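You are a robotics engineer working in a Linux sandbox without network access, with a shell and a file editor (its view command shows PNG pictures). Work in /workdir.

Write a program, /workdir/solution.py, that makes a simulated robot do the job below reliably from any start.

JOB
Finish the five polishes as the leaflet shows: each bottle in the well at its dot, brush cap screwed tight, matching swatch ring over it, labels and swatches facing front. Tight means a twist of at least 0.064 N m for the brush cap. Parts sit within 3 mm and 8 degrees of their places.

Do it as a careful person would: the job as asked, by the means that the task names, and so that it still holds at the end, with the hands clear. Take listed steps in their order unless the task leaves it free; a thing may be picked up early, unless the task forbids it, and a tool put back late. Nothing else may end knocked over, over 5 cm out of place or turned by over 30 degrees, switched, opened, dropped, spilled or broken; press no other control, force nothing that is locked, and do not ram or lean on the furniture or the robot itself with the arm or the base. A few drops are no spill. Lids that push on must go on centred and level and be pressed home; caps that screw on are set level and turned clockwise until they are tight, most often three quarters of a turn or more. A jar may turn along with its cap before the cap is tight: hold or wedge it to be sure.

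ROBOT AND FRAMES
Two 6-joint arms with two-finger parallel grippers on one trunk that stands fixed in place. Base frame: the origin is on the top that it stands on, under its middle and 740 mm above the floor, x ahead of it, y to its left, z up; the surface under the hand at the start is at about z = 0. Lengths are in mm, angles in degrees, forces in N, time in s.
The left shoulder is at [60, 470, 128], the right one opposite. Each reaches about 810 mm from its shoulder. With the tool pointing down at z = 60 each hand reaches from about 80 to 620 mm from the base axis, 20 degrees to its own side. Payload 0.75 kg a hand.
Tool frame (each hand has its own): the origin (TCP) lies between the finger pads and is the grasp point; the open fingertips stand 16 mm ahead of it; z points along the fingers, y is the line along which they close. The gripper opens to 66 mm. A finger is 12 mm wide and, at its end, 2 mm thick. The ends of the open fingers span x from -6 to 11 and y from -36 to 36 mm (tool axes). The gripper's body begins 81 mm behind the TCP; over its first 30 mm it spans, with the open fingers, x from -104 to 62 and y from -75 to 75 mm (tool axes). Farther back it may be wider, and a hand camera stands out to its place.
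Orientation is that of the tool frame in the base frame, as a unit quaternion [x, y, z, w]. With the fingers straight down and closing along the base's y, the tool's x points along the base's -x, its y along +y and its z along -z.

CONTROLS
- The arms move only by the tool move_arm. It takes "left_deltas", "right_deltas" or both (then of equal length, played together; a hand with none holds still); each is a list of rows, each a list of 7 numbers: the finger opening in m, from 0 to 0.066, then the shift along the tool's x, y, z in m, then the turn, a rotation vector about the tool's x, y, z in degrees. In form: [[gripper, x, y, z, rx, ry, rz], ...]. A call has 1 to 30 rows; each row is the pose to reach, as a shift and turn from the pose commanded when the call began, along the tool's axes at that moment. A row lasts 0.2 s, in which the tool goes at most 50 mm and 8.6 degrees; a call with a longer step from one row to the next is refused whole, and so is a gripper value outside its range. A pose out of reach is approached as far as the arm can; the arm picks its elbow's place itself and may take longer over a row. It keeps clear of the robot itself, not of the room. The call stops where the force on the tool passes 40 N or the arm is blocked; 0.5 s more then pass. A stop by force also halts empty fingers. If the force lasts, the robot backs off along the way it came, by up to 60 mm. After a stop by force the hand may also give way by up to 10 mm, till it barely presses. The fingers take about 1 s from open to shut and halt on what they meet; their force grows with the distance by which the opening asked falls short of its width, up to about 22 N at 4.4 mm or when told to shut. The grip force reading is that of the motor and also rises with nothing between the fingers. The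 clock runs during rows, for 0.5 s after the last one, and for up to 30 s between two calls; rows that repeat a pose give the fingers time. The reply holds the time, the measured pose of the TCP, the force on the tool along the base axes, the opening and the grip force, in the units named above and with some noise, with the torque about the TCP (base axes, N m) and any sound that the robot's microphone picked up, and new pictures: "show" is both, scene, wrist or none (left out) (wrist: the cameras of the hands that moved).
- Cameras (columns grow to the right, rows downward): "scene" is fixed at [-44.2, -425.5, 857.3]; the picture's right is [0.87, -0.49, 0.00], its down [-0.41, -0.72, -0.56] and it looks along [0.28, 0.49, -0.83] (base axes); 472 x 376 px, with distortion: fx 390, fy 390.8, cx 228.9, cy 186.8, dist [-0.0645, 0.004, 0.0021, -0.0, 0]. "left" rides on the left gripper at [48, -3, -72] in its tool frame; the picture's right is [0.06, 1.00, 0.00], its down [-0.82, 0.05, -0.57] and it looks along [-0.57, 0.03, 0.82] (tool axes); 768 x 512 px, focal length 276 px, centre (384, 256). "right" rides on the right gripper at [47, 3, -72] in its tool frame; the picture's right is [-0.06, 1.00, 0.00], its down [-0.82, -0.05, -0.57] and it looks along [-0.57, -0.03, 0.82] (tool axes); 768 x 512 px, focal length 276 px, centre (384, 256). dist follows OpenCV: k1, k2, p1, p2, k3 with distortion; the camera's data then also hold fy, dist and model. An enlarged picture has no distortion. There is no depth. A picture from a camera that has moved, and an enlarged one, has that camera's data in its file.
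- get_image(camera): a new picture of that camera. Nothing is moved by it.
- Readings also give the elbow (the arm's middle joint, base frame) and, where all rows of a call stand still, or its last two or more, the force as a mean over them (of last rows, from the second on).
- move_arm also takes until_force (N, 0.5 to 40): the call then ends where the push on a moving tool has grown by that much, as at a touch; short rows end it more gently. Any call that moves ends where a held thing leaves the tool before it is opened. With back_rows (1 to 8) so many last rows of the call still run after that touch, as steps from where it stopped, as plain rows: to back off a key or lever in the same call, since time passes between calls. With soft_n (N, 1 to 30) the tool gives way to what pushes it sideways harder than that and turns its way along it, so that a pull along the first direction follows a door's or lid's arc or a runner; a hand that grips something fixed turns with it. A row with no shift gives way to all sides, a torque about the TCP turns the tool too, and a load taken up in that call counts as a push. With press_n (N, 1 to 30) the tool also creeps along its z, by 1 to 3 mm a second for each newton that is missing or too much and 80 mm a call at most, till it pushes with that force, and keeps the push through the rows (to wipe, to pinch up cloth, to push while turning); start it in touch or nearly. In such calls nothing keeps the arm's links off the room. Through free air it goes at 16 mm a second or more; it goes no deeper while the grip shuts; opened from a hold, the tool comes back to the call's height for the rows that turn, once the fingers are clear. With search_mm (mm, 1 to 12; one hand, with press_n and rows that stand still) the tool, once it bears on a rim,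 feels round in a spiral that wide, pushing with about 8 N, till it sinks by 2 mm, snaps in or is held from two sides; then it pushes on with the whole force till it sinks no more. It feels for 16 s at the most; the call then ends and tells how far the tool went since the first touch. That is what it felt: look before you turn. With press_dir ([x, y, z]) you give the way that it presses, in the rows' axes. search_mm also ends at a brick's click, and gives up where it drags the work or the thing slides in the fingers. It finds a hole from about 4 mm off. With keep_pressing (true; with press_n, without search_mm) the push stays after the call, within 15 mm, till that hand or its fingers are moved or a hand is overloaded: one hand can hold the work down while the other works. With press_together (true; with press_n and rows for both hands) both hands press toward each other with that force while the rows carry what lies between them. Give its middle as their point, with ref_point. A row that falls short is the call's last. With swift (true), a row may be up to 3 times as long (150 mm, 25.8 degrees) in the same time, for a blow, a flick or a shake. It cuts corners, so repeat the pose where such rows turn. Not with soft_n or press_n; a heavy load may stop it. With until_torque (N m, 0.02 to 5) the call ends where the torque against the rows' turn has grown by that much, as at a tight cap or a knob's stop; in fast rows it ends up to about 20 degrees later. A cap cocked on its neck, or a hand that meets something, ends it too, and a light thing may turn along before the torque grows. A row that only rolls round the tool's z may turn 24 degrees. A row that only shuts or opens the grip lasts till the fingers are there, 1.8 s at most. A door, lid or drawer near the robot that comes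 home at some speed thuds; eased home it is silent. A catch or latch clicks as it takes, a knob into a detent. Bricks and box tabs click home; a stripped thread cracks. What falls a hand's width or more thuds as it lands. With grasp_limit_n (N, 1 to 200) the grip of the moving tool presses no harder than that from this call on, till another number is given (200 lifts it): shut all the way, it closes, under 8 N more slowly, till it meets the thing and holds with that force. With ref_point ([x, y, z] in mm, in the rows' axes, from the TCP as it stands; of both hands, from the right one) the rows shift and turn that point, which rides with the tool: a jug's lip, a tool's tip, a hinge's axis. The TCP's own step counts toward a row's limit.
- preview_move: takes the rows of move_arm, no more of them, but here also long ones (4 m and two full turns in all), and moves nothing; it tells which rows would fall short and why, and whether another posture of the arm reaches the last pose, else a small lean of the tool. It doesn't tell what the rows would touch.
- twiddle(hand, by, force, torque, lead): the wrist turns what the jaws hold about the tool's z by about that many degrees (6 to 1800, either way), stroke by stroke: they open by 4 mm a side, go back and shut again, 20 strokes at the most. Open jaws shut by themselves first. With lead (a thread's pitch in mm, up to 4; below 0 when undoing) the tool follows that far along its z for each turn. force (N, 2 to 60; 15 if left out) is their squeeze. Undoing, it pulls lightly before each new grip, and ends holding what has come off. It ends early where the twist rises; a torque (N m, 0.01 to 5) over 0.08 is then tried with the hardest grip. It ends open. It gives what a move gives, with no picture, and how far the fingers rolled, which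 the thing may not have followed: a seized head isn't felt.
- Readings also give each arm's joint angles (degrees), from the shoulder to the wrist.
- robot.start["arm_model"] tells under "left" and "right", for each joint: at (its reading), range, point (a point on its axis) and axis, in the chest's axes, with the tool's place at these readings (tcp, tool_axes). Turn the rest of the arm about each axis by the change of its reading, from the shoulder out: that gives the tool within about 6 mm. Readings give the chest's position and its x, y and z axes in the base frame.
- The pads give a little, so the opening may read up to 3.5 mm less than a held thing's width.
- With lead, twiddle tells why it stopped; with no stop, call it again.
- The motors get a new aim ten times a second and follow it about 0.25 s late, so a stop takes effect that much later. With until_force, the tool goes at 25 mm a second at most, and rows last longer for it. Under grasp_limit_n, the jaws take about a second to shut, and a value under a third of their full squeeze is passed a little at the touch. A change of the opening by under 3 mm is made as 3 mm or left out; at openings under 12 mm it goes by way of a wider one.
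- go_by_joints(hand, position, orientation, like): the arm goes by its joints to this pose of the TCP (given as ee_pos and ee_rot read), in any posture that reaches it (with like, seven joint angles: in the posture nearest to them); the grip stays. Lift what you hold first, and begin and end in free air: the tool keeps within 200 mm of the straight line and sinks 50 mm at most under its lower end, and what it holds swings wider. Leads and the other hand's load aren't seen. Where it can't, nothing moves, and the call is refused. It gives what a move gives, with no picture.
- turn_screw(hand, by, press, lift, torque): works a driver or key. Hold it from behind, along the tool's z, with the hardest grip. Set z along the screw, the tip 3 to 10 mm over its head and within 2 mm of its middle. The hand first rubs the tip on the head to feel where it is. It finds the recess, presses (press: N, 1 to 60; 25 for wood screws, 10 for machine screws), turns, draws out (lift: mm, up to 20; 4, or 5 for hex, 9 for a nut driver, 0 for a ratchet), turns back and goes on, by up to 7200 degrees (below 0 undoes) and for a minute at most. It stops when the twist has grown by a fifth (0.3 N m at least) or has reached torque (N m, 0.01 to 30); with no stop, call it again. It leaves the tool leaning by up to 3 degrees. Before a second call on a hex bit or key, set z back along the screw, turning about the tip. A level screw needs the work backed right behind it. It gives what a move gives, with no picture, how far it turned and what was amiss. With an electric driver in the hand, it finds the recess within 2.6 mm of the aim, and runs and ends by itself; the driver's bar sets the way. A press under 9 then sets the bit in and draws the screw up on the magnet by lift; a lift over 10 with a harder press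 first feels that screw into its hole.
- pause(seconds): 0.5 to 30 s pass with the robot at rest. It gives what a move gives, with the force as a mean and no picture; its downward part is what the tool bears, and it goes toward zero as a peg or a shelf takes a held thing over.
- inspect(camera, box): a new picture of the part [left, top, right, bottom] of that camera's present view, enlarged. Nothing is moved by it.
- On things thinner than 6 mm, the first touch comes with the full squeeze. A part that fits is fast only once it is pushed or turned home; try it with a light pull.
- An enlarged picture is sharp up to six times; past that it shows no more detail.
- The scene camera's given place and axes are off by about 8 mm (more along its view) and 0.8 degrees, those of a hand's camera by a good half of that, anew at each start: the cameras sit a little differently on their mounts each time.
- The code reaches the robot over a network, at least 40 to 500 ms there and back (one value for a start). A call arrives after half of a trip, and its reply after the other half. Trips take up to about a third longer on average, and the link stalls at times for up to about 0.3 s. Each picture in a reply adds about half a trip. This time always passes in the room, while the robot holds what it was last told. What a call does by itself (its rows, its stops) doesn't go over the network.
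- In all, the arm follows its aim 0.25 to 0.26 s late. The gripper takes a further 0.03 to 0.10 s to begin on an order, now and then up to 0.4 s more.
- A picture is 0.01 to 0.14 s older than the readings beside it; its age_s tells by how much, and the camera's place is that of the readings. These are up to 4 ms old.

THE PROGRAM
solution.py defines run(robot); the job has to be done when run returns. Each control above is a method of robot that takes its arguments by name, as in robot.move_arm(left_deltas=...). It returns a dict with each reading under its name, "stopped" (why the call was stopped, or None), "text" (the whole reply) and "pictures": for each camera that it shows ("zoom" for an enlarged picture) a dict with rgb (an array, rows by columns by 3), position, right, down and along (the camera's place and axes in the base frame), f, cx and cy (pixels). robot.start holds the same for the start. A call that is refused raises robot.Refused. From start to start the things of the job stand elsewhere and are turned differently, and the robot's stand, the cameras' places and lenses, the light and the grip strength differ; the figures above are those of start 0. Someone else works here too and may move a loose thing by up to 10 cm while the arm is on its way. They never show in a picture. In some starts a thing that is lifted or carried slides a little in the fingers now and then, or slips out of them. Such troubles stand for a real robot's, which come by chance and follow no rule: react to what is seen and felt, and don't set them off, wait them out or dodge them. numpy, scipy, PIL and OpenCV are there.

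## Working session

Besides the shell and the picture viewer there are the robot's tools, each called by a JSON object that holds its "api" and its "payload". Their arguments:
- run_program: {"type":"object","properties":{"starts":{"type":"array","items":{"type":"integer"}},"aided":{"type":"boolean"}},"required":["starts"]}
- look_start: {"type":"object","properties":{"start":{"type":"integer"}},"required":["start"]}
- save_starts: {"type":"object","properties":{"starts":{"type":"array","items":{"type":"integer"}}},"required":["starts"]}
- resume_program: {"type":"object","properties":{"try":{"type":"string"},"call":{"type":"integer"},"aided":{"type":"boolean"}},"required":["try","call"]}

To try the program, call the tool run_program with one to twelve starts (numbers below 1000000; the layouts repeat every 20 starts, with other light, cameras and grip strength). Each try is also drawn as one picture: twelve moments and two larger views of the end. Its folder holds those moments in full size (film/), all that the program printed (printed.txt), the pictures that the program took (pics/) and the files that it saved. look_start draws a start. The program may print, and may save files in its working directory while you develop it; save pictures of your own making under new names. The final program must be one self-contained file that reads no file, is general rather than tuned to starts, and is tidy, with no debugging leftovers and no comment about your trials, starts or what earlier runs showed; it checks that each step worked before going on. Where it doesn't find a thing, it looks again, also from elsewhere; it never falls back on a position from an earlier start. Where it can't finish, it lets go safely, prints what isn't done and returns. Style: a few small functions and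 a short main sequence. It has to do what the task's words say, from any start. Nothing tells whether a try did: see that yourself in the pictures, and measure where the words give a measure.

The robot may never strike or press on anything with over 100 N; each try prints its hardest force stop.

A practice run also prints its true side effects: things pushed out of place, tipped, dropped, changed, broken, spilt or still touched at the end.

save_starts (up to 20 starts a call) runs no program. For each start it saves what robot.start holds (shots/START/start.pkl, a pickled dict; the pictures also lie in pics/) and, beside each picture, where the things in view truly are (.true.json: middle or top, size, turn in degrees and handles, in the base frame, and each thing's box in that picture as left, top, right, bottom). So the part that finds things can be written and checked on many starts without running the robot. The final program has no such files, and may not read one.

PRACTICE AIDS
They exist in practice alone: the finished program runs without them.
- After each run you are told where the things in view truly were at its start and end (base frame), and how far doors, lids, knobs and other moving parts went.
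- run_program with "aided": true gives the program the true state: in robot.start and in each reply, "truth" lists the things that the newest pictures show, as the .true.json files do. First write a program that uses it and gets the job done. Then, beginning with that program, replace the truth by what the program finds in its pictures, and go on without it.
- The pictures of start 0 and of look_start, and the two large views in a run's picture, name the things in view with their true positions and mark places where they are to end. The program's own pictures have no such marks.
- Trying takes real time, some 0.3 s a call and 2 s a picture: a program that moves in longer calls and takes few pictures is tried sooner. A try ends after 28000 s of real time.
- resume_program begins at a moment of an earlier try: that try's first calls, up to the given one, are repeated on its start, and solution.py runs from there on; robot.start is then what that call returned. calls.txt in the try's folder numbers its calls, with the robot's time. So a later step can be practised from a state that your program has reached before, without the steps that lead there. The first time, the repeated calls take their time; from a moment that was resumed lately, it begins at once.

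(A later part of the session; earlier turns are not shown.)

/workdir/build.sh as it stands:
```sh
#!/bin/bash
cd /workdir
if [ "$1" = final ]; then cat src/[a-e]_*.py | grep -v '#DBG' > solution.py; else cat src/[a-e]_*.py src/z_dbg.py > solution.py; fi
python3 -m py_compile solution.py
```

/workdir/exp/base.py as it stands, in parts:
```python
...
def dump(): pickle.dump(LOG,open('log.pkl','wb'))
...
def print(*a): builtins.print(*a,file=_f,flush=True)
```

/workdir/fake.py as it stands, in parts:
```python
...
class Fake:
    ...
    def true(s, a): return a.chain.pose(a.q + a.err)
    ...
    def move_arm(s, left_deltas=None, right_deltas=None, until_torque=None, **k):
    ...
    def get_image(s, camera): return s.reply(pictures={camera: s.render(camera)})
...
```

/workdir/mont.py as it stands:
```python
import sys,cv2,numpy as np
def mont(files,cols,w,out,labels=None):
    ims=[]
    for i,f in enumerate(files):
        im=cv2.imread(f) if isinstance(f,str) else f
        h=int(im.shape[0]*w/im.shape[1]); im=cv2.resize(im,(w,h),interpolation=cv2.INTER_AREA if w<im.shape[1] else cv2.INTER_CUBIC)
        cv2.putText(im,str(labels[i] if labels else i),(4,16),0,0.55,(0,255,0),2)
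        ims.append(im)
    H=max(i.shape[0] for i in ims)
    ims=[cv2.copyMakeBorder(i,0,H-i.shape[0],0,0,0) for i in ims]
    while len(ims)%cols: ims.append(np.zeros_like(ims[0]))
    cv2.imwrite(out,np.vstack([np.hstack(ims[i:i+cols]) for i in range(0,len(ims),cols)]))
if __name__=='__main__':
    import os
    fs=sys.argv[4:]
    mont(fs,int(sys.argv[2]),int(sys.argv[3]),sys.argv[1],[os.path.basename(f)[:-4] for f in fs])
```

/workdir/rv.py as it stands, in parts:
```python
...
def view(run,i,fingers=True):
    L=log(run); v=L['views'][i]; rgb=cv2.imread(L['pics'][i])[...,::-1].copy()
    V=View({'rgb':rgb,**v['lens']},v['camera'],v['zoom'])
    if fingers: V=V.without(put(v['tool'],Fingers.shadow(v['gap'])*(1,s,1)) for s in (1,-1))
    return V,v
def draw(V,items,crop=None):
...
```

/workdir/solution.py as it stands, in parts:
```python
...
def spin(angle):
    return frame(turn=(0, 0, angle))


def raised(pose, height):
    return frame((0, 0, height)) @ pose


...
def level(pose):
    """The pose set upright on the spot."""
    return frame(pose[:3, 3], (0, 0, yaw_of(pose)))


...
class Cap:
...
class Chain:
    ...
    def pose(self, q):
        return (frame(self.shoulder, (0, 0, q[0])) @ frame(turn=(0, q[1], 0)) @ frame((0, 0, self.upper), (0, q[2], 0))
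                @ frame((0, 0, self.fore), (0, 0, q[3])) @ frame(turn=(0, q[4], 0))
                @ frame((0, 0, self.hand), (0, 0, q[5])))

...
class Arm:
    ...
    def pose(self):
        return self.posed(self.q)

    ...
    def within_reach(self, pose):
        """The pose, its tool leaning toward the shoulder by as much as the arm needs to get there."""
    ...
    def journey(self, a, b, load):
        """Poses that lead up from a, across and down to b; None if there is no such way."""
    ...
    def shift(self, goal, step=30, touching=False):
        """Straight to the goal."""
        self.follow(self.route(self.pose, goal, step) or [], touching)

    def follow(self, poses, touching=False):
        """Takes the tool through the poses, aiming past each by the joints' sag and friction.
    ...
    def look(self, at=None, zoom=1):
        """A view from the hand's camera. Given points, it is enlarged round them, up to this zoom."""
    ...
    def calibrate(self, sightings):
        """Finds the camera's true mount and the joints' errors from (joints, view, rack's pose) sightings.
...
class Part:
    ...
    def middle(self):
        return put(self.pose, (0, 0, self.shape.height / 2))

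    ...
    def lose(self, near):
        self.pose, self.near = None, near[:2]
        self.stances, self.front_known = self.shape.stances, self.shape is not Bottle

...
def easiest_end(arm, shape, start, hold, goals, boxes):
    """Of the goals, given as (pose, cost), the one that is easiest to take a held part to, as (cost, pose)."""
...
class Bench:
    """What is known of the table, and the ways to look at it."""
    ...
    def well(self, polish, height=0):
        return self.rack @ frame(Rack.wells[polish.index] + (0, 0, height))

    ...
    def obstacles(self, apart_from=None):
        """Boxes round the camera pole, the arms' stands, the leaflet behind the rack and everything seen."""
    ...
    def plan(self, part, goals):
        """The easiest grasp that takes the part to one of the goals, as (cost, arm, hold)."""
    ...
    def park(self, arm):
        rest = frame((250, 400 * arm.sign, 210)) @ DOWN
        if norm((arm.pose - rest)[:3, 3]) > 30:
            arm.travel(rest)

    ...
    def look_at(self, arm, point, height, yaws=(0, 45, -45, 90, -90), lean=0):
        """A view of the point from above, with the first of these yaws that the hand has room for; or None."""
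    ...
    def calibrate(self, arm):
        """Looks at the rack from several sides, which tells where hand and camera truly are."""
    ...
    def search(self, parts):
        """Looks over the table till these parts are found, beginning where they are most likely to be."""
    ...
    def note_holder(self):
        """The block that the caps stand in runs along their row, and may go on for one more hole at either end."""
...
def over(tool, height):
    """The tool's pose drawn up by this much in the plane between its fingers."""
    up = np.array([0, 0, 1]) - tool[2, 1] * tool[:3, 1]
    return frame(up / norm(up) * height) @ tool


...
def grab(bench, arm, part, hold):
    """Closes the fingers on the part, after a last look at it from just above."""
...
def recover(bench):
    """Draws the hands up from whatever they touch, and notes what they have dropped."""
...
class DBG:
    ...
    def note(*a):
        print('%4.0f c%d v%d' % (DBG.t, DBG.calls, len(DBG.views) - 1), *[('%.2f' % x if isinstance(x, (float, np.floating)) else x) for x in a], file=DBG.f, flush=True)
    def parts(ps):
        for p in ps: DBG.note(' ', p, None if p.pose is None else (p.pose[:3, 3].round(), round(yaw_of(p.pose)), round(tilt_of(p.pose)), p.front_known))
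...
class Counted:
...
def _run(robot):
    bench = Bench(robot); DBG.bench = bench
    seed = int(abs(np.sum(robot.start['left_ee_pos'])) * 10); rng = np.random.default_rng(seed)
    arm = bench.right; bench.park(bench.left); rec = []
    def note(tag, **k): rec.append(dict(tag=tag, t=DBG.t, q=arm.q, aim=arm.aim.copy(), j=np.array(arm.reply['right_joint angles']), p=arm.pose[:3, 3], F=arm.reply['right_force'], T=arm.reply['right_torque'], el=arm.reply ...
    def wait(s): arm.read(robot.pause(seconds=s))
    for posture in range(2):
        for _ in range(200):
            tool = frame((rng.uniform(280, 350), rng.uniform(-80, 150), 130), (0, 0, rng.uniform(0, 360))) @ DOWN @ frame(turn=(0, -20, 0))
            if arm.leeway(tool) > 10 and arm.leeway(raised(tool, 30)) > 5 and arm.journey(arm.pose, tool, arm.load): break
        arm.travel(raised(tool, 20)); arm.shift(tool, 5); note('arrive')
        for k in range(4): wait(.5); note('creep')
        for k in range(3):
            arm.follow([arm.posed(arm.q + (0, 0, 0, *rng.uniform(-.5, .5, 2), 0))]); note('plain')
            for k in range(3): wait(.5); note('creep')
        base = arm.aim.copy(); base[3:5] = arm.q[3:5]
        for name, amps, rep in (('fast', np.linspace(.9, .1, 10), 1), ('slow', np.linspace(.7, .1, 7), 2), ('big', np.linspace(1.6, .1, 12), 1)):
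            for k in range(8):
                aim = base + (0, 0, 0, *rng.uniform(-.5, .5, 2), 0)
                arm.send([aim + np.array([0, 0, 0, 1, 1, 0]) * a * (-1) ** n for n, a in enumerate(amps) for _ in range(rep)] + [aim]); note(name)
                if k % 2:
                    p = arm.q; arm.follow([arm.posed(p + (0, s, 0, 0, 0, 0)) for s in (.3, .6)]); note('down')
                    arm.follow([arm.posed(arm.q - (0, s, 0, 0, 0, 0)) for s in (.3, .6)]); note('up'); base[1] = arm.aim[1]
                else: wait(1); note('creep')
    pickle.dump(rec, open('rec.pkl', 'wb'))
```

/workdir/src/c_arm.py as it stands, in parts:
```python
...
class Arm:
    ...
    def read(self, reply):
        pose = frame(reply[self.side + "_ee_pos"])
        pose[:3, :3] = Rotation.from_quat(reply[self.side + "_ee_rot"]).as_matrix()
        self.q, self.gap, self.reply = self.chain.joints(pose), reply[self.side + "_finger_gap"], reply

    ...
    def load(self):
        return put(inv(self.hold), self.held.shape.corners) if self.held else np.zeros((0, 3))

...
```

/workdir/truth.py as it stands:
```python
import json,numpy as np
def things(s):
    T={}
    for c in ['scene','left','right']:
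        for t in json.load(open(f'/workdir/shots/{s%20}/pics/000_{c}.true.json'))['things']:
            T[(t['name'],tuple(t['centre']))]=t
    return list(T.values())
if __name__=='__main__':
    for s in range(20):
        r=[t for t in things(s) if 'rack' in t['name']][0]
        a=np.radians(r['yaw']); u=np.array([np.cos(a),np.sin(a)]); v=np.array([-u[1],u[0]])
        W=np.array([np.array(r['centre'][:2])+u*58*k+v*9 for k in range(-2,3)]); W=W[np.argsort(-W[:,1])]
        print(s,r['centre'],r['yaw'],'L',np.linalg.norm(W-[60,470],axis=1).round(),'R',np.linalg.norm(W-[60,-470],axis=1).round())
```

View /workdir/view/m.png

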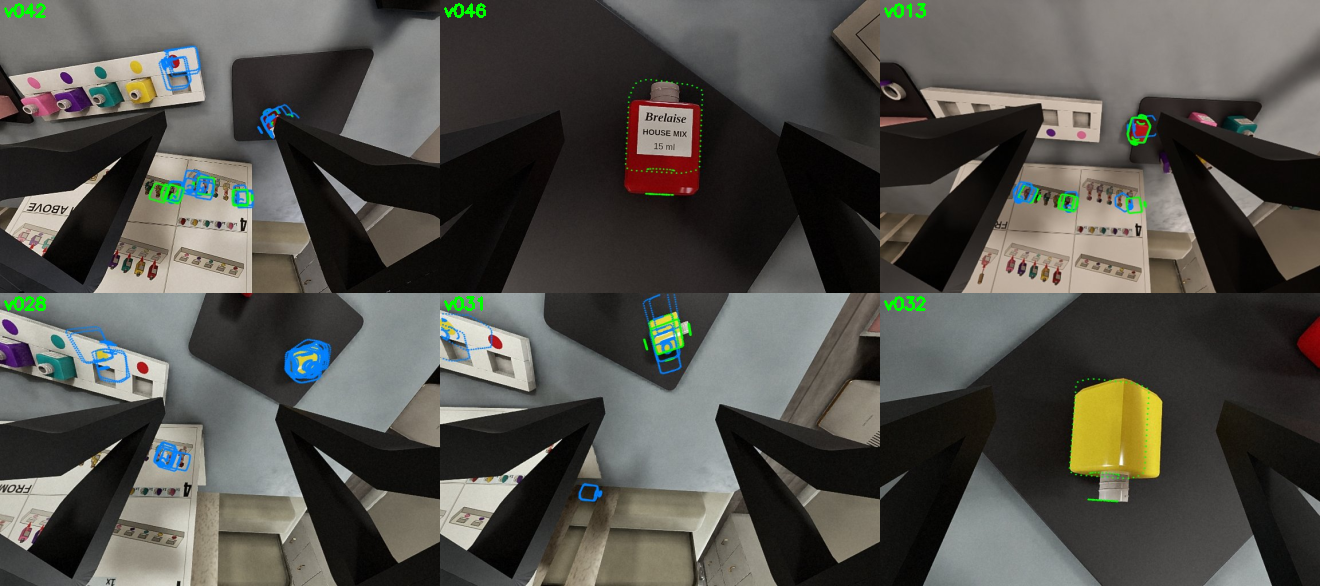

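```bash
cd /workdir && grep -c "gap " runs/019*/log.txt | tr '\n' ' '; echo; grep -H "TROUBLE.*\(left the tool\|slipped out\)" runs/01[0-9]*/log.txt runs/02*/log.txt | cut -c1-140; grep -H "in hand" runs/019*/log.txt | grep -v cap | awk '{gsub(/[\[\]]/," "); m=0; for(i=NF-5;i<=NF;i++){v=$i<0?-$i:$i; if(v>m)m=v}; if(m>3.2) print}' | sed 's/  */ /g' | cut -c1-120; ls runs/019_start139; sed -n 1,12p runs/019_start139/printed.txt | cut -c1-300; grep -n "lie\|tilt" truth.py
```

```text
runs/019_start121/log.txt:12 runs/019_start123/log.txt:19 runs/019_start124/log.txt:34 runs/019_start125/log.txt:13 runs/019_start130/log.txt:15 runs/019_start132/log.txt:18 runs/019_start136/log.txt:12 runs/019_start139/log.txt:12 
runs/019_start123/log.txt: 296 c190 v41 TROUBLE stopped in row 5 (left hand): the held thing left the tool; the commanded pose is now the me
runs/019_start132/log.txt: 473 c369 v80 TROUBLE the gold cap has slipped out
runs/019_start136/log.txt:  58 c33 v12 TROUBLE stopped in row 8 (left hand): the held thing left the tool; the commanded pose is now the mea
runs/019_start139/log.txt: 232 c122 v27 TROUBLE stopped in row 6 (left hand): the held thing left the tool; the commanded pose is now the me
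runs/019_start132/log.txt:1167 c760 v131 in hand teal ring 0.60 0.03 -0.27 0.2 -3.42 -0.37 -2.17 
runs/019_start136/log.txt: 362 c214 v45 in hand pink bottle 0.76 -0.28 -0.68 -4.33 -0.77 0.07 0.55 
runs/019_start136/log.txt:1026 c647 v113 in hand purple ring 0.63 0.12 0.35 -4.16 0.26 -1.25 -0.31 
runs/019_start136/log.txt:1073 c679 v116 in hand teal ring 0.67 -0.13 -3.58 -3.56 -0.64 -0.16 1.54 
runs/019_start139/log.txt: 282 c145 v33 in hand yellow bottle 0.67 0.03 -2.65 -1.05 5.58 -0.84 0.74 
runs/019_start139/log.txt: 298 c156 v34 in hand yellow bottle 0.81 1. -3.85 -0.83 -6.52 -0.26 1.4 
calls.txt
film
film.png
log.pkl
log.txt
pics
printed.txt
solution.py
v000.jpg
v001.jpg
v002.jpg
v003.jpg
v004.jpg
v005.jpg
v006.jpg
v007.jpg
v008.jpg
v009.jpg
v010.jpg
v011.jpg
v012.jpg
v013.jpg
v014.jpg
v015.jpg
v016.jpg
v017.jpg
v018.jpg
v019.jpg
v020.jpg
v021.jpg
v022.jpg
v023.jpg
v024.jpg
v025.jpg
v026.jpg
v027.jpg
v028.jpg
v029.jpg
v030.jpg
v031.jpg
v032.jpg
v033.jpg
v034.jpg
v035.jpg
v036.jpg
v037.jpg
v038.jpg
v039.jpg
v040.jpg
v041.jpg
v042.jpg
v043.jpg
v044.jpg
v045.jpg
v046.jpg
v047.jpg
v048.jpg
v049.jpg
v050.jpg
v051.jpg
v052.jpg
v053.jpg
v054.jpg
v055.jpg
v056.jpg
v057.jpg
v058.jpg
v059.jpg
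v060.jpg
v061.jpg
v062.jpg
v063.jpg
v064.jpg
v065.jpg
v066.jpg
v067.jpg
v068.jpg
v069.jpg
v070.jpg
v071.jpg
v072.jpg
v073.jpg
v074.jpg
v075.jpg
v076.jpg
v077.jpg
v078.jpg
v079.jpg
v080.jpg
v081.jpg
v082.jpg
v083.jpg
v084.jpg
v085.jpg
v086.jpg
v087.jpg
v088.jpg
v089.jpg
v090.jpg
v091.jpg
v092.jpg
v093.jpg
v094.jpg
v095.jpg
v096.jpg
v097.jpg
v098.jpg
v099.jpg
v100.jpg
v101.jpg
v102.jpg
v103.jpg
v104.jpg
v105.jpg
v106.jpg
v107.jpg
v108.jpg
v109.jpg
v110.jpg
v111.jpg
v112.jpg
v113.jpg
v114.jpg
v115.jpg
v116.jpg
v117.jpg
v118.jpg
v119.jpg
v120.jpg
v121.jpg
v122.jpg
v123.jpg
v124.jpg
The left hand is not clear yet: there is no place to put the gold cap down
The left hand is not clear yet: there is no place to put the gold cap down
The left hand is not clear yet: there is no place to put the gold cap down
The left hand is not clear yet: there is no place to put the gold cap down
The left hand is not clear yet: there is no place to put the gold cap down
The left hand is not clear yet: there is no place to put the gold cap down
The left hand is not clear yet: there is no place to put the gold cap down
The left hand is not clear yet: there is no place to put the gold cap down
The left hand is not clear yet: there is no place to put the gold cap down
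The left hand is not clear yet: there is no place to put the gold cap down
The left hand is not clear yet: there is no place to put the gold cap down
The left hand is not clear yet: there is no place to put the gold cap down
```

```bash
cd /workdir && python - <<'E'
exec(open('/workdir/rv.py').read())
ims=[]
for run,i,p,r in (('019_start139',31,(333,408,22),45),('019_start139',32,(333,408,22),40),('019_start136',13,(307,164,22),60),('019_start136',19,(307,164,22),60)):
    V,v=view(run,i); ims.append(draw(V,[],(np.array(p,float),r)))
mont(ims,4,330,'view/m.png')
E
```

```text
(no output)
```

View /workdir/view/m.png

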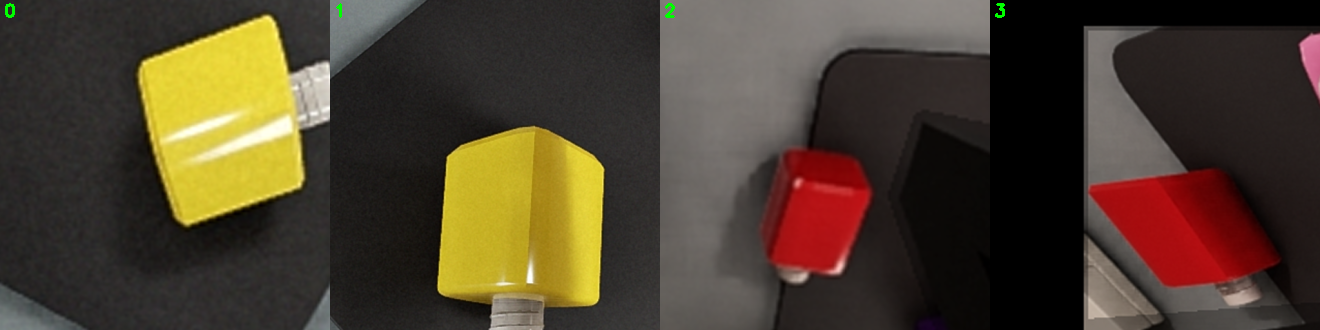

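```bash
cd /workdir && for s in 121 124 132; do echo == $s; awk '/PLAN gold cap.*lean (55|65|75)/{f=1} f&&n<22{print; n++}' runs/019_start$s/log.txt | grep -v "lined" | sed 's/  */ /g' | cut -c1-150; done; python - <<'E'
import json,glob
t=json.load(open(glob.glob('/workdir/shots/1/pics/*right.true.json')[0]))
print([x for x in (t if isinstance(t,list) else t.get('things',t)) if 'cap' in str(x)][-2:])
E
```

```text
== 121
== 124
 588 c395 v91 PLAN gold cap 0 46.54 right lean 65.00 [ 7.47 -18.05 158.18 62.3 20.05 49.02]
 592 c396 v91 TEXT right hand out of reach, approached as far as the arm can: row 19 (row 19: the arm would meet the robot's body; short by 20.0 mm an
 592 c397 v92 see gold cap 0.87 [-1.62 2.67 -1.16 -0.67 -0.68 -1.29]
 602 c403 v92 settle 4 [ 3.8 3.42 -16.42]
 603 c404 v92 TEXT right hand out of reach, approached as far as the arm can: row 6 (row 6: the arm would meet the robot's body; short by 6.0 mm and 0
 605 c405 v92 gap 0.00 [ 7.04 4.67 -27.53 0.55 -1.38 1.37]
 605 c405 v92 TROUBLE the fingers have missed the gold cap
 610 c408 v92 ===== seat_cap red
 610 c408 v92 PLAN gold cap 0 43.75 right lean 75.00 [ 27.3 -19.06 153.79 0.75 18.03 126.52]
 611 c410 v93 see gold cap 0.74 [-0.58 -0.49 -0.03 -0.18 0.11 -0.89]
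 622 c416 v93 settle 4 [ 7.34 0.06 -30.75]
 626 c418 v93 gap 0.00 [ 4.89 4.93 -28.68 1.1 -0.14 0.45]
 626 c418 v93 TROUBLE the fingers have missed the gold cap
 631 c421 v93 ===== seat_cap red
 631 c421 v93 PLAN gold cap 0 43.65 right lean 75.00 [ 26.68 -18.53 153.32 2.77 18.79 124.12]
 633 c423 v94 see gold cap 0.87 [ 0.28 -0.51 0.01 -1.72 -0.53 -0.77]
 644 c429 v94 settle 4 [ 6.06 3.32 -29.43]
 648 c431 v94 gap 0.00 [ 2.11 4.69 -30.73 0.6 -0.78 -0.87]
 648 c431 v94 TROUBLE the fingers have missed the gold cap
 653 c434 v94 ===== seat_cap red
 653 c434 v94 PLAN gold cap 0 41.05 right lean 75.00 [ 28.43 -17.5 152.11 -2. 20.69 130.21]
 655 c436 v95 see gold cap 0.82 [-0.31 0.48 0. 1.93 0.53 -1.3 ]
== 132
 442 c345 v74 PLAN gold cap 0 45.94 right lean 65.00 [ 60.97 38.86 94.21 -41.76 74.11 6.55]
 447 c347 v75 see gold cap 0.70 [ 4.14 2.86 -0.62 -2.39 2.89 -0.3 ]
 450 c349 v75 settle 1 [-0.49 -0.01 1.61]
 452 c351 v75 gap 15.20 [-0.66 -3.5 -0.03 0.64 -0.07 0.07]
 454 c352 v75 END 14.31 [ 72.53 43.53 84.12 -58.52 86.54 124.75]
 459 c354 v76 in hand gold cap 0.64 [-0.83 -0.69 -0.06 -0.45 0.31 -0.35]
 459 c354 v76 see pink bottle 0.89 [-1.05 2.23 0.85 0.93 -0.58 0.76]
 462 c357 v76 settle 2 [0. 0.76 0.21]
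 464 c358 v76 lowered 20 [ 0.84 0.27 -1.87] [-0.3, -1.0, 3.0]
 465 c359 v76 lowered 10 [ 1.06 0.07 -0.91] [-0.5, 1.2, 4.4]
 465 c360 v77 in hand gold cap 0.67 [ 0.01 -0.12 0.01 -0.16 -0.35 -0.01]
 465 c360 v77 see pink bottle 0.64 [-1.17 -2.09 0.46 -0.95 0.35 -0.96]
 465 c360 v77 hovering [ 2.71 -0.25 8.64] felt inf
 468 c364 v78 in hand gold cap 0.56 [-1.97 -2.65 -0.63 -0.84 -2.88 -0.32]
 468 c364 v78 see pink bottle 0.11 [-0.32 -0.12 -0.2 -0.31 0.59 0.29]
 468 c364 v78 PECK A no steep 77 felt [-3.19 0.17 -2.01] seen [ 0.19 0.43 -2.94] tilts 2.21 0.39
 470 c366 v79 in hand gold cap 0.67 [-1.26 -1.5 0.19 -1.19 1.21 -0.13]
 470 c366 v79 see pink bottle 0.54 [-0.01 0.04 -0.09 -0.14 0.1 -0.65]
 470 c366 v79 hovering [ 1.84 -1.52 7.72] felt -2.25
 473 c369 v80 TROUBLE the gold cap has slipped out
 477 c372 v80 ===== seat_cap pink
[{'name': 'brush cap', 'centre': [285.0, -310.0, 15.0], 'size': [18.0, 18.0, 62.0], 'yaw': 86.0, 'tilt': 91, 'foot_top_z': [6.0, 24.0]}, {'name': 'brush cap', 'centre': [312.0, -349.0, 41.0], 'size': [18.0, 18.0, 62.0], 'yaw': -90.0, 'tilt': 0, 'foot_top_z': [10.0, 72.0]}]
```

```bash
cd /workdir && cat > exp/x23.py <<'E'

def _run(robot):
    bench = Bench(robot); DBG.bench = bench
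    seed = int(abs(np.sum(robot.start['left_ee_pos'])) * 10); rng = np.random.default_rng(seed); rec = []
    bench.calibrate(bench.right); bench.calibrate(bench.left)
    bench.search(bench.bottles); bench.search(bench.caps + bench.rings); bench.note_holder()
    jobs = [(p.ring, level(bench.well(p, 36))) for p in bench.polishes] + [(c, level(bench.well(p, 47))) for c, p in zip(bench.caps[:4], bench.polishes)]
    jobs += [(p.bottle, level(bench.well(p))) for p in bench.polishes[:4]]
    for part, goal in jobs:
        try:
            if part.pose is None or part.lies: continue
            part.front_known = True
            goals = [(goal @ spin(turn), 0) for turn in (Cap.turns if part.shape is Cap else (0, 90, 180, 270))]
            cost, arm, hold = bench.plan(part, goals)
            if arm is None: continue
            grab(bench, arm, part, hold); arm.shift(arm.within_reach(over(arm.pose, 35)), 6)
            end = easiest_end(arm, part.shape, arm.pose, arm.hold, goals, bench.obstacles())[1]
            end = end if end is not None else raised(arm.carried, 20)
            other = bench.right if arm is bench.left else bench.left
            if other.pose[1, 3] * other.sign < 290: bench.park(other)
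            poses = arm.journey(arm.pose, raised(end @ arm.hold, 40), arm.load)[:int(rng.integers(6, 11))]
            k = len(poses) - 3; plain = arm.play_rows
            def rows(steps, **o):
                r = [[0 if i < k else .04, *(float(x) / 1000 for x in s[:3]), *map(float, s[3:])] for i, s in enumerate(steps)]
                arm.read(robot.move_arm(**{arm.side + '_deltas': r}))
            arm.play_rows = rows
            try: arm.follow(poses)
            finally: del arm.play_rows; arm.opening = 66; arm.held = None; part.lose(arm.pose[:3, 3])
            x, y = part.near
            for dx in (-50, 30):
                v = bench.look_at(arm, (x + dx, y - 40 * np.sign(y) * (dx > 0), 0), 200)
                if v is None: continue
                r = robot.get_image(camera=arm.side); v = None
                T = r.get('truth', []); T = T.get(arm.side, T) if isinstance(T, dict) else T
                DBG.views.append(dict(side=arm.side, camera=arm.pose @ arm.mount, tool=arm.pose, gap=arm.gap, call=DBG.calls, zoom=1, dup=True)); DBG.last = None
                odd = [t for t in T if part.shape.name in t['name'] and not any(norm(np.array(t['centre'][:2]) - o.middle[:2]) < 14 for o in bench.parts if o.pose is not None and o.shape is part.shape)
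                       and not any(norm(np.subtract(t['centre'], e['truth']['centre'])) < 3 and e['part'] != bench.parts.index(part) for e in rec)]
                for t in odd[:1]:
                    i = len(DBG.views) - 2; arm.look(np.array(t['centre'], float), 4)
                    rec.append(dict(part=bench.parts.index(part), colour=part.colour, wide=i, close=i + 2, truth=t, hand=(x, y)))
                    DBG.note('FELL', part, t['centre'], 'tilt', t.get('tilt'), 'yaw', t['yaw'], 'from hand', np.array(t['centre'][:2]) - (x, y))
                if not odd: DBG.note('UNSEEN', part, len(T))
        except Trouble as t:
            DBG.note('TROUBLE', t); recover(bench)
        pickle.dump(rec, open('rec.pkl', 'wb'))
E
./build.sh && cat exp/x23.py >> solution.py && timeout 300 python fake.py 5 2>&1 | grep -v BAD | tail -5; grep -c UNSEEN fake/5/log.txt
```

```text
things 15
5 sim 322 wall 17 calls 207
24
```

{"api": "run_program", "payload": {"starts": [260,265,269,271,276,279], "aided": true}}

```text
start 260: the program ran to its end; ended at 273 s after 191 calls; force stops 0; side effects: none; picture: runs/023_start260/film.png
truly, at the start (base frame, mm): house color rack middle [358.0, 57.0, 11.0], turned 100.0 degrees; house polish bottle middle [284.0, 418.0, 30.0], turned -89.0 degrees; house polish bottle middle [254.0, 334.0, 30.0], turned -39.0 degrees; house polish bottle middle [273.0, 283.0, 30.0], turned -92.0 degrees; house polish bottle middle [352.0, 379.0, 30.0], turned -100.0 degrees; house polish bottle middle [341.0, 288.0, 30.0], turned 80.0 degrees; swatch ring middle [245.0, -149.0, 19.0], turned -89.0 degrees; swatch ring middle [245.0, -195.0, 19.0], turned -89.0 degrees; swatch ring middle [246.0, -241.0, 19.0], turned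 -89.0 degrees; swatch ring middle [246.0, -287.0, 19.0], turned -89.0 degrees; swatch ring middle [247.0, -333.0, 19.0], turned -89.0 degrees; brush cap middle [314.0, -148.0, 41.0], turned -89.0 degrees; brush cap middle [314.0, -194.0, 41.0], turned -89.0 degrees; brush cap middle [315.0, -240.0, 41.0], turned -89.0 degrees; brush cap middle [315.0, -286.0, 41.0], turned -89.0 degrees; brush cap middle [316.0, -332.0, 41.0], turned -89.0 degrees
truly, at the end (base frame, mm): house color rack middle [358.0, 57.0, 11.0], turned 100.0 degrees; house polish bottle middle [358.0, 328.0, 21.0], turned -104.0 degrees; house polish bottle middle [254.0, 334.0, 30.0], turned -39.0 degrees; house polish bottle middle [262.0, 257.0, 30.0], turned -108.0 degrees; house polish bottle middle [357.0, 229.0, 28.0], turned -123.0 degrees; house polish bottle middle [337.0, 153.0, 36.0], turned -104.0 degrees; swatch ring middle [241.0, -148.0, 19.0], turned -87.0 degrees; swatch ring middle [322.0, -84.0, 13.0], turned -75.0 degrees; swatch ring middle [246.0, -241.0, 19.0], turned -89.0 degrees; swatch ring middle [281.0, -160.0, 19.0], turned -151.0 degrees; swatch ring middle [247.0, -333.0, 19.0], turned -89.0 degrees; brush cap middle [314.0, -148.0, 41.0], turned -89.0 degrees; brush cap middle [314.0, -194.0, 41.0], turned -89.0 degrees; brush cap middle [326.0, -240.0, 47.0], turned -115.0 degrees; brush cap middle [425.0, -143.0, 9.0], turned 179.0 degrees; brush cap middle [372.0, -210.0, 9.0], turned 139.0 degrees

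start 265: the program ran to its end; ended at 327 s after 243 calls; force stops 0; side effects: none; picture: runs/023_start265/film.png
truly, at the start (base frame, mm): house color rack middle [300.0, 40.0, 11.0], turned -83.0 degrees; house polish bottle middle [271.0, 439.0, 30.0], turned -81.0 degrees; house polish bottle middle [272.0, 371.0, 30.0], turned -95.0 degrees; house polish bottle middle [278.0, 303.0, 30.0], turned -84.0 degrees; house polish bottle middle [343.0, 409.0, 30.0], turned -92.0 degrees; house polish bottle middle [342.0, 350.0, 30.0], turned 108.0 degrees; swatch ring middle [261.0, -168.0, 19.0], turned -90.0 degrees; swatch ring middle [261.0, -214.0, 19.0], turned -90.0 degrees; swatch ring middle [261.0, -260.0, 19.0], turned -90.0 degrees; swatch ring middle [261.0, -306.0, 19.0], turned -90.0 degrees; swatch ring middle [261.0, -352.0, 19.0], turned -90.0 degrees; brush cap middle [330.0, -168.0, 41.0], turned -90.0 degrees; brush cap middle [330.0, -214.0, 41.0], turned -90.0 degrees; brush cap middle [330.0, -260.0, 41.0], turned -90.0 degrees; brush cap middle [330.0, -306.0, 41.0], turned -90.0 degrees; brush cap middle [330.0, -352.0, 41.0], turned -90.0 degrees
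truly, at the end (base frame, mm): house color rack middle [300.0, 40.0, 11.0], turned -83.0 degrees; house polish bottle middle [281.0, 408.0, 21.0], turned 87.0 degrees; house polish bottle middle [271.0, 369.0, 30.0], turned -97.0 degrees; house polish bottle middle [290.0, 189.0, 45.0], turned -83.0 degrees; house polish bottle middle [317.0, 278.0, 21.0], turned 79.0 degrees; house polish bottle middle [345.0, 325.0, 30.0], turned 109.0 degrees; swatch ring middle [281.0, -143.0, 19.0], turned -89.0 degrees; swatch ring middle [263.0, -211.0, 19.0], turned -91.0 degrees; swatch ring middle [291.0, -244.0, 19.0], turned -77.0 degrees; swatch ring middle [278.0, -288.0, 19.0], turned -71.0 degrees; swatch ring middle [303.0, -211.0, 11.0], turned -19.0 degrees; brush cap middle [333.0, -165.0, 41.0], turned -91.0 degrees; brush cap middle [298.0, -108.0, 30.0], turned -119.0 degrees; brush cap middle [349.0, -103.0, 30.0], turned 11.0 degrees; brush cap middle [340.0, -239.0, 47.0], turned 15.0 degrees; brush cap middle [277.0, -300.0, 25.0], turned -130.0 degrees

start 269: the program ran to its end; ended at 260 s after 204 calls; force stops 0; side effects: none; picture: runs/023_start269/film.png
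truly, at the start (base frame, mm): house color rack middle [336.0, 67.0, 11.0], turned -94.0 degrees; house polish bottle middle [264.0, 439.0, 30.0], turned -90.0 degrees; house polish bottle middle [255.0, 371.0, 30.0], turned -104.0 degrees; house polish bottle middle [265.0, 310.0, 30.0], turned -32.0 degrees; house polish bottle middle [336.0, 408.0, 30.0], turned 64.0 degrees; house polish bottle middle [323.0, 328.0, 30.0], turned -87.0 degrees; swatch ring middle [277.0, -159.0, 19.0], turned -89.0 degrees; swatch ring middle [277.0, -205.0, 19.0], turned -89.0 degrees; swatch ring middle [278.0, -251.0, 19.0], turned -89.0 degrees; swatch ring middle [278.0, -297.0, 19.0], turned -89.0 degrees; swatch ring middle [279.0, -343.0, 19.0], turned -89.0 degrees; brush cap middle [346.0, -159.0, 41.0], turned -89.0 degrees; brush cap middle [346.0, -205.0, 41.0], turned -89.0 degrees; brush cap middle [347.0, -251.0, 41.0], turned -89.0 degrees; brush cap middle [347.0, -297.0, 41.0], turned -89.0 degrees; brush cap middle [348.0, -343.0, 41.0], turned -89.0 degrees
truly, at the end (base frame, mm): house color rack middle [336.0, 67.0, 11.0], turned -94.0 degrees; house polish bottle middle [276.0, 406.0, 30.0], turned -84.0 degrees; house polish bottle middle [255.0, 371.0, 30.0], turned -104.0 degrees; house polish bottle middle [336.0, 204.0, 45.0], turned -9.0 degrees; house polish bottle middle [341.0, 281.0, 30.0], turned 36.0 degrees; house polish bottle middle [252.0, 252.0, 18.0], turned -96.0 degrees; swatch ring middle [277.0, -159.0, 19.0], turned -89.0 degrees; swatch ring middle [278.0, -205.0, 19.0], turned -89.0 degrees; swatch ring middle [278.0, -251.0, 19.0], turned -89.0 degrees; swatch ring middle [315.0, -178.0, 19.0], turned -74.0 degrees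; swatch ring middle [280.0, -343.0, 19.0], turned -89.0 degrees; brush cap middle [346.0, -156.0, 41.0], turned -87.0 degrees; brush cap middle [384.0, -95.0, 9.0], turned 87.0 degrees; brush cap middle [378.0, -197.0, 32.0], turned -22.0 degrees; brush cap middle [343.0, -196.0, 47.0], turned 0.0 degrees; brush cap middle [382.0, -229.0, 15.0], turned 1.0 degrees

start 271: the program ran to its end; ended at 335 s after 237 calls; force stops 0; side effects: none; picture: runs/023_start271/film.png
truly, at the start (base frame, mm): house color rack middle [273.0, 50.0, 11.0], turned -96.0 degrees; house polish bottle middle [289.0, 457.0, 30.0], turned -106.0 degrees; house polish bottle middle [281.0, 398.0, 30.0], turned 166.0 degrees; house polish bottle middle [239.0, 331.0, 30.0], turned -109.0 degrees; house polish bottle middle [354.0, 378.0, 30.0], turned 58.0 degrees; house polish bottle middle [327.0, 328.0, 30.0], turned -66.0 degrees; swatch ring middle [247.0, -160.0, 19.0], turned -90.0 degrees; swatch ring middle [247.0, -206.0, 19.0], turned -90.0 degrees; swatch ring middle [247.0, -252.0, 19.0], turned -90.0 degrees; swatch ring middle [247.0, -298.0, 19.0], turned -90.0 degrees; swatch ring middle [248.0, -344.0, 19.0], turned -90.0 degrees; brush cap middle [316.0, -160.0, 41.0], turned -90.0 degrees; brush cap middle [316.0, -206.0, 41.0], turned -90.0 degrees; brush cap middle [316.0, -252.0, 41.0], turned -90.0 degrees; brush cap middle [316.0, -298.0, 41.0], turned -90.0 degrees; brush cap middle [316.0, -344.0, 41.0], turned -90.0 degrees
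truly, at the end (base frame, mm): house color rack middle [273.0, 50.0, 11.0], turned -96.0 degrees; house polish bottle middle [298.0, 352.0, 30.0], turned -152.0 degrees; house polish bottle middle [279.0, 401.0, 30.0], turned 166.0 degrees; house polish bottle middle [203.0, 281.0, 15.0], turned 117.0 degrees; house polish bottle middle [346.0, 273.0, 27.0], turned 114.0 degrees; house polish bottle middle [257.0, 266.0, 19.0], turned -76.0 degrees; swatch ring middle [252.0, -112.0, 17.0], turned -132.0 degrees; swatch ring middle [236.0, -203.0, 19.0], turned -89.0 degrees; swatch ring middle [255.0, -143.0, 19.0], turned -81.0 degrees; swatch ring middle [259.0, -176.0, 24.0], turned -139.0 degrees; swatch ring middle [286.0, -187.0, 19.0], turned -95.0 degrees; brush cap middle [317.0, -159.0, 41.0], turned -91.0 degrees; brush cap middle [231.0, -104.0, 28.0], turned 40.0 degrees; brush cap middle [266.0, -173.0, 16.0], turned 157.0 degrees; brush cap middle [243.0, -220.0, 16.0], turned -142.0 degrees; brush cap middle [314.0, -30.0, 9.0], turned 176.0 degrees

start 276: the program ran to its end; ended at 295 s after 233 calls; force stops 1, the hardest at 42 N; side effects: none; picture: runs/023_start276/film.png
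truly, at the start (base frame, mm): house color rack middle [324.0, -60.0, 11.0], turned 90.0 degrees; house polish bottle middle [309.0, 331.0, 30.0], turned -82.0 degrees; house polish bottle middle [309.0, 263.0, 30.0], turned -96.0 degrees; house polish bottle middle [330.0, 206.0, 30.0], turned -173.0 degrees; house polish bottle middle [381.0, 300.0, 30.0], turned -93.0 degrees; house polish bottle middle [398.0, 237.0, 30.0], turned 15.0 degrees; swatch ring middle [292.0, -269.0, 19.0], turned -87.0 degrees; swatch ring middle [295.0, -315.0, 19.0], turned -87.0 degrees; swatch ring middle [298.0, -361.0, 19.0], turned -87.0 degrees; swatch ring middle [301.0, -407.0, 19.0], turned -87.0 degrees; swatch ring middle [295.0, -464.0, 19.0], turned -166.0 degrees; brush cap middle [361.0, -265.0, 41.0], turned -87.0 degrees; brush cap middle [364.0, -311.0, 41.0], turned -87.0 degrees; brush cap middle [367.0, -357.0, 41.0], turned -87.0 degrees; brush cap middle [369.0, -403.0, 41.0], turned -87.0 degrees; brush cap middle [372.0, -449.0, 41.0], turned -87.0 degrees
truly, at the end (base frame, mm): house color rack middle [324.0, -60.0, 11.0], turned 90.0 degrees; house polish bottle middle [252.0, 106.0, 15.0], turned 59.0 degrees; house polish bottle middle [309.0, 263.0, 30.0], turned -96.0 degrees; house polish bottle middle [333.0, 209.0, 30.0], turned -173.0 degrees; house polish bottle middle [381.0, 300.0, 30.0], turned -93.0 degrees; house polish bottle middle [396.0, 90.0, 15.0], turned 27.0 degrees; swatch ring middle [264.0, -222.0, 13.0], turned -66.0 degrees; swatch ring middle [307.0, -225.0, 17.0], turned -108.0 degrees; swatch ring middle [321.0, -330.0, 19.0], turned -81.0 degrees; swatch ring middle [302.0, -407.0, 19.0], turned -88.0 degrees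; swatch ring middle [323.0, -372.0, 19.0], turned 176.0 degrees; brush cap middle [356.0, -197.0, 30.0], turned -173.0 degrees; brush cap middle [331.0, -218.0, 21.0], turned -153.0 degrees; brush cap middle [337.0, -204.0, 30.0], turned -176.0 degrees; brush cap middle [370.0, -402.0, 41.0], turned -87.0 degrees; brush cap middle [359.0, -325.0, 47.0], turned 3.0 degrees

start 279: the program ran to its end; ended at 268 s after 218 calls; force stops 0; side effects: none; picture: runs/023_start279/film.png
truly, at the start (base frame, mm): house color rack middle [339.0, 62.0, 11.0], turned -104.0 degrees; house polish bottle middle [288.0, 449.0, 30.0], turned -108.0 degrees; house polish bottle middle [279.0, 391.0, 30.0], turned -173.0 degrees; house polish bottle middle [233.0, 324.0, 30.0], turned -111.0 degrees; house polish bottle middle [339.0, 390.0, 30.0], turned -119.0 degrees; house polish bottle middle [309.0, 325.0, 30.0], turned -105.0 degrees; swatch ring middle [282.0, -147.0, 19.0], turned -99.0 degrees; swatch ring middle [274.0, -192.0, 19.0], turned -99.0 degrees; swatch ring middle [267.0, -238.0, 19.0], turned -99.0 degrees; swatch ring middle [260.0, -283.0, 19.0], turned -99.0 degrees; swatch ring middle [253.0, -329.0, 19.0], turned -99.0 degrees; brush cap middle [350.0, -157.0, 41.0], turned -99.0 degrees; brush cap middle [342.0, -203.0, 41.0], turned -99.0 degrees; brush cap middle [335.0, -248.0, 41.0], turned -99.0 degrees; brush cap middle [328.0, -294.0, 41.0], turned -99.0 degrees; brush cap middle [321.0, -339.0, 41.0], turned -99.0 degrees
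truly, at the end (base frame, mm): house color rack middle [339.0, 62.0, 11.0], turned -104.0 degrees; house polish bottle middle [337.0, 384.0, 21.0], turned -37.0 degrees; house polish bottle middle [275.0, 388.0, 30.0], turned -172.0 degrees; house polish bottle middle [251.0, 306.0, 30.0], turned -108.0 degrees; house polish bottle middle [374.0, 262.0, 15.0], turned 169.0 degrees; house polish bottle middle [310.0, 266.0, 30.0], turned -100.0 degrees; swatch ring middle [263.0, -92.0, 16.0], turned -136.0 degrees; swatch ring middle [264.0, -196.0, 19.0], turned -128.0 degrees; swatch ring middle [265.0, -237.0, 19.0], turned -106.0 degrees; swatch ring middle [298.0, -151.0, 19.0], turned -147.0 degrees; swatch ring middle [255.0, -324.0, 19.0], turned -99.0 degrees; brush cap middle [354.0, -154.0, 41.0], turned -99.0 degrees; brush cap middle [314.0, -55.0, 27.0], turned -167.0 degrees; brush cap middle [259.0, -224.0, 24.0], turned -14.0 degrees; brush cap middle [284.0, -92.0, 28.0], turned -105.0 degrees; brush cap middle [299.0, -91.0, 9.0], turned 71.0 degrees
```

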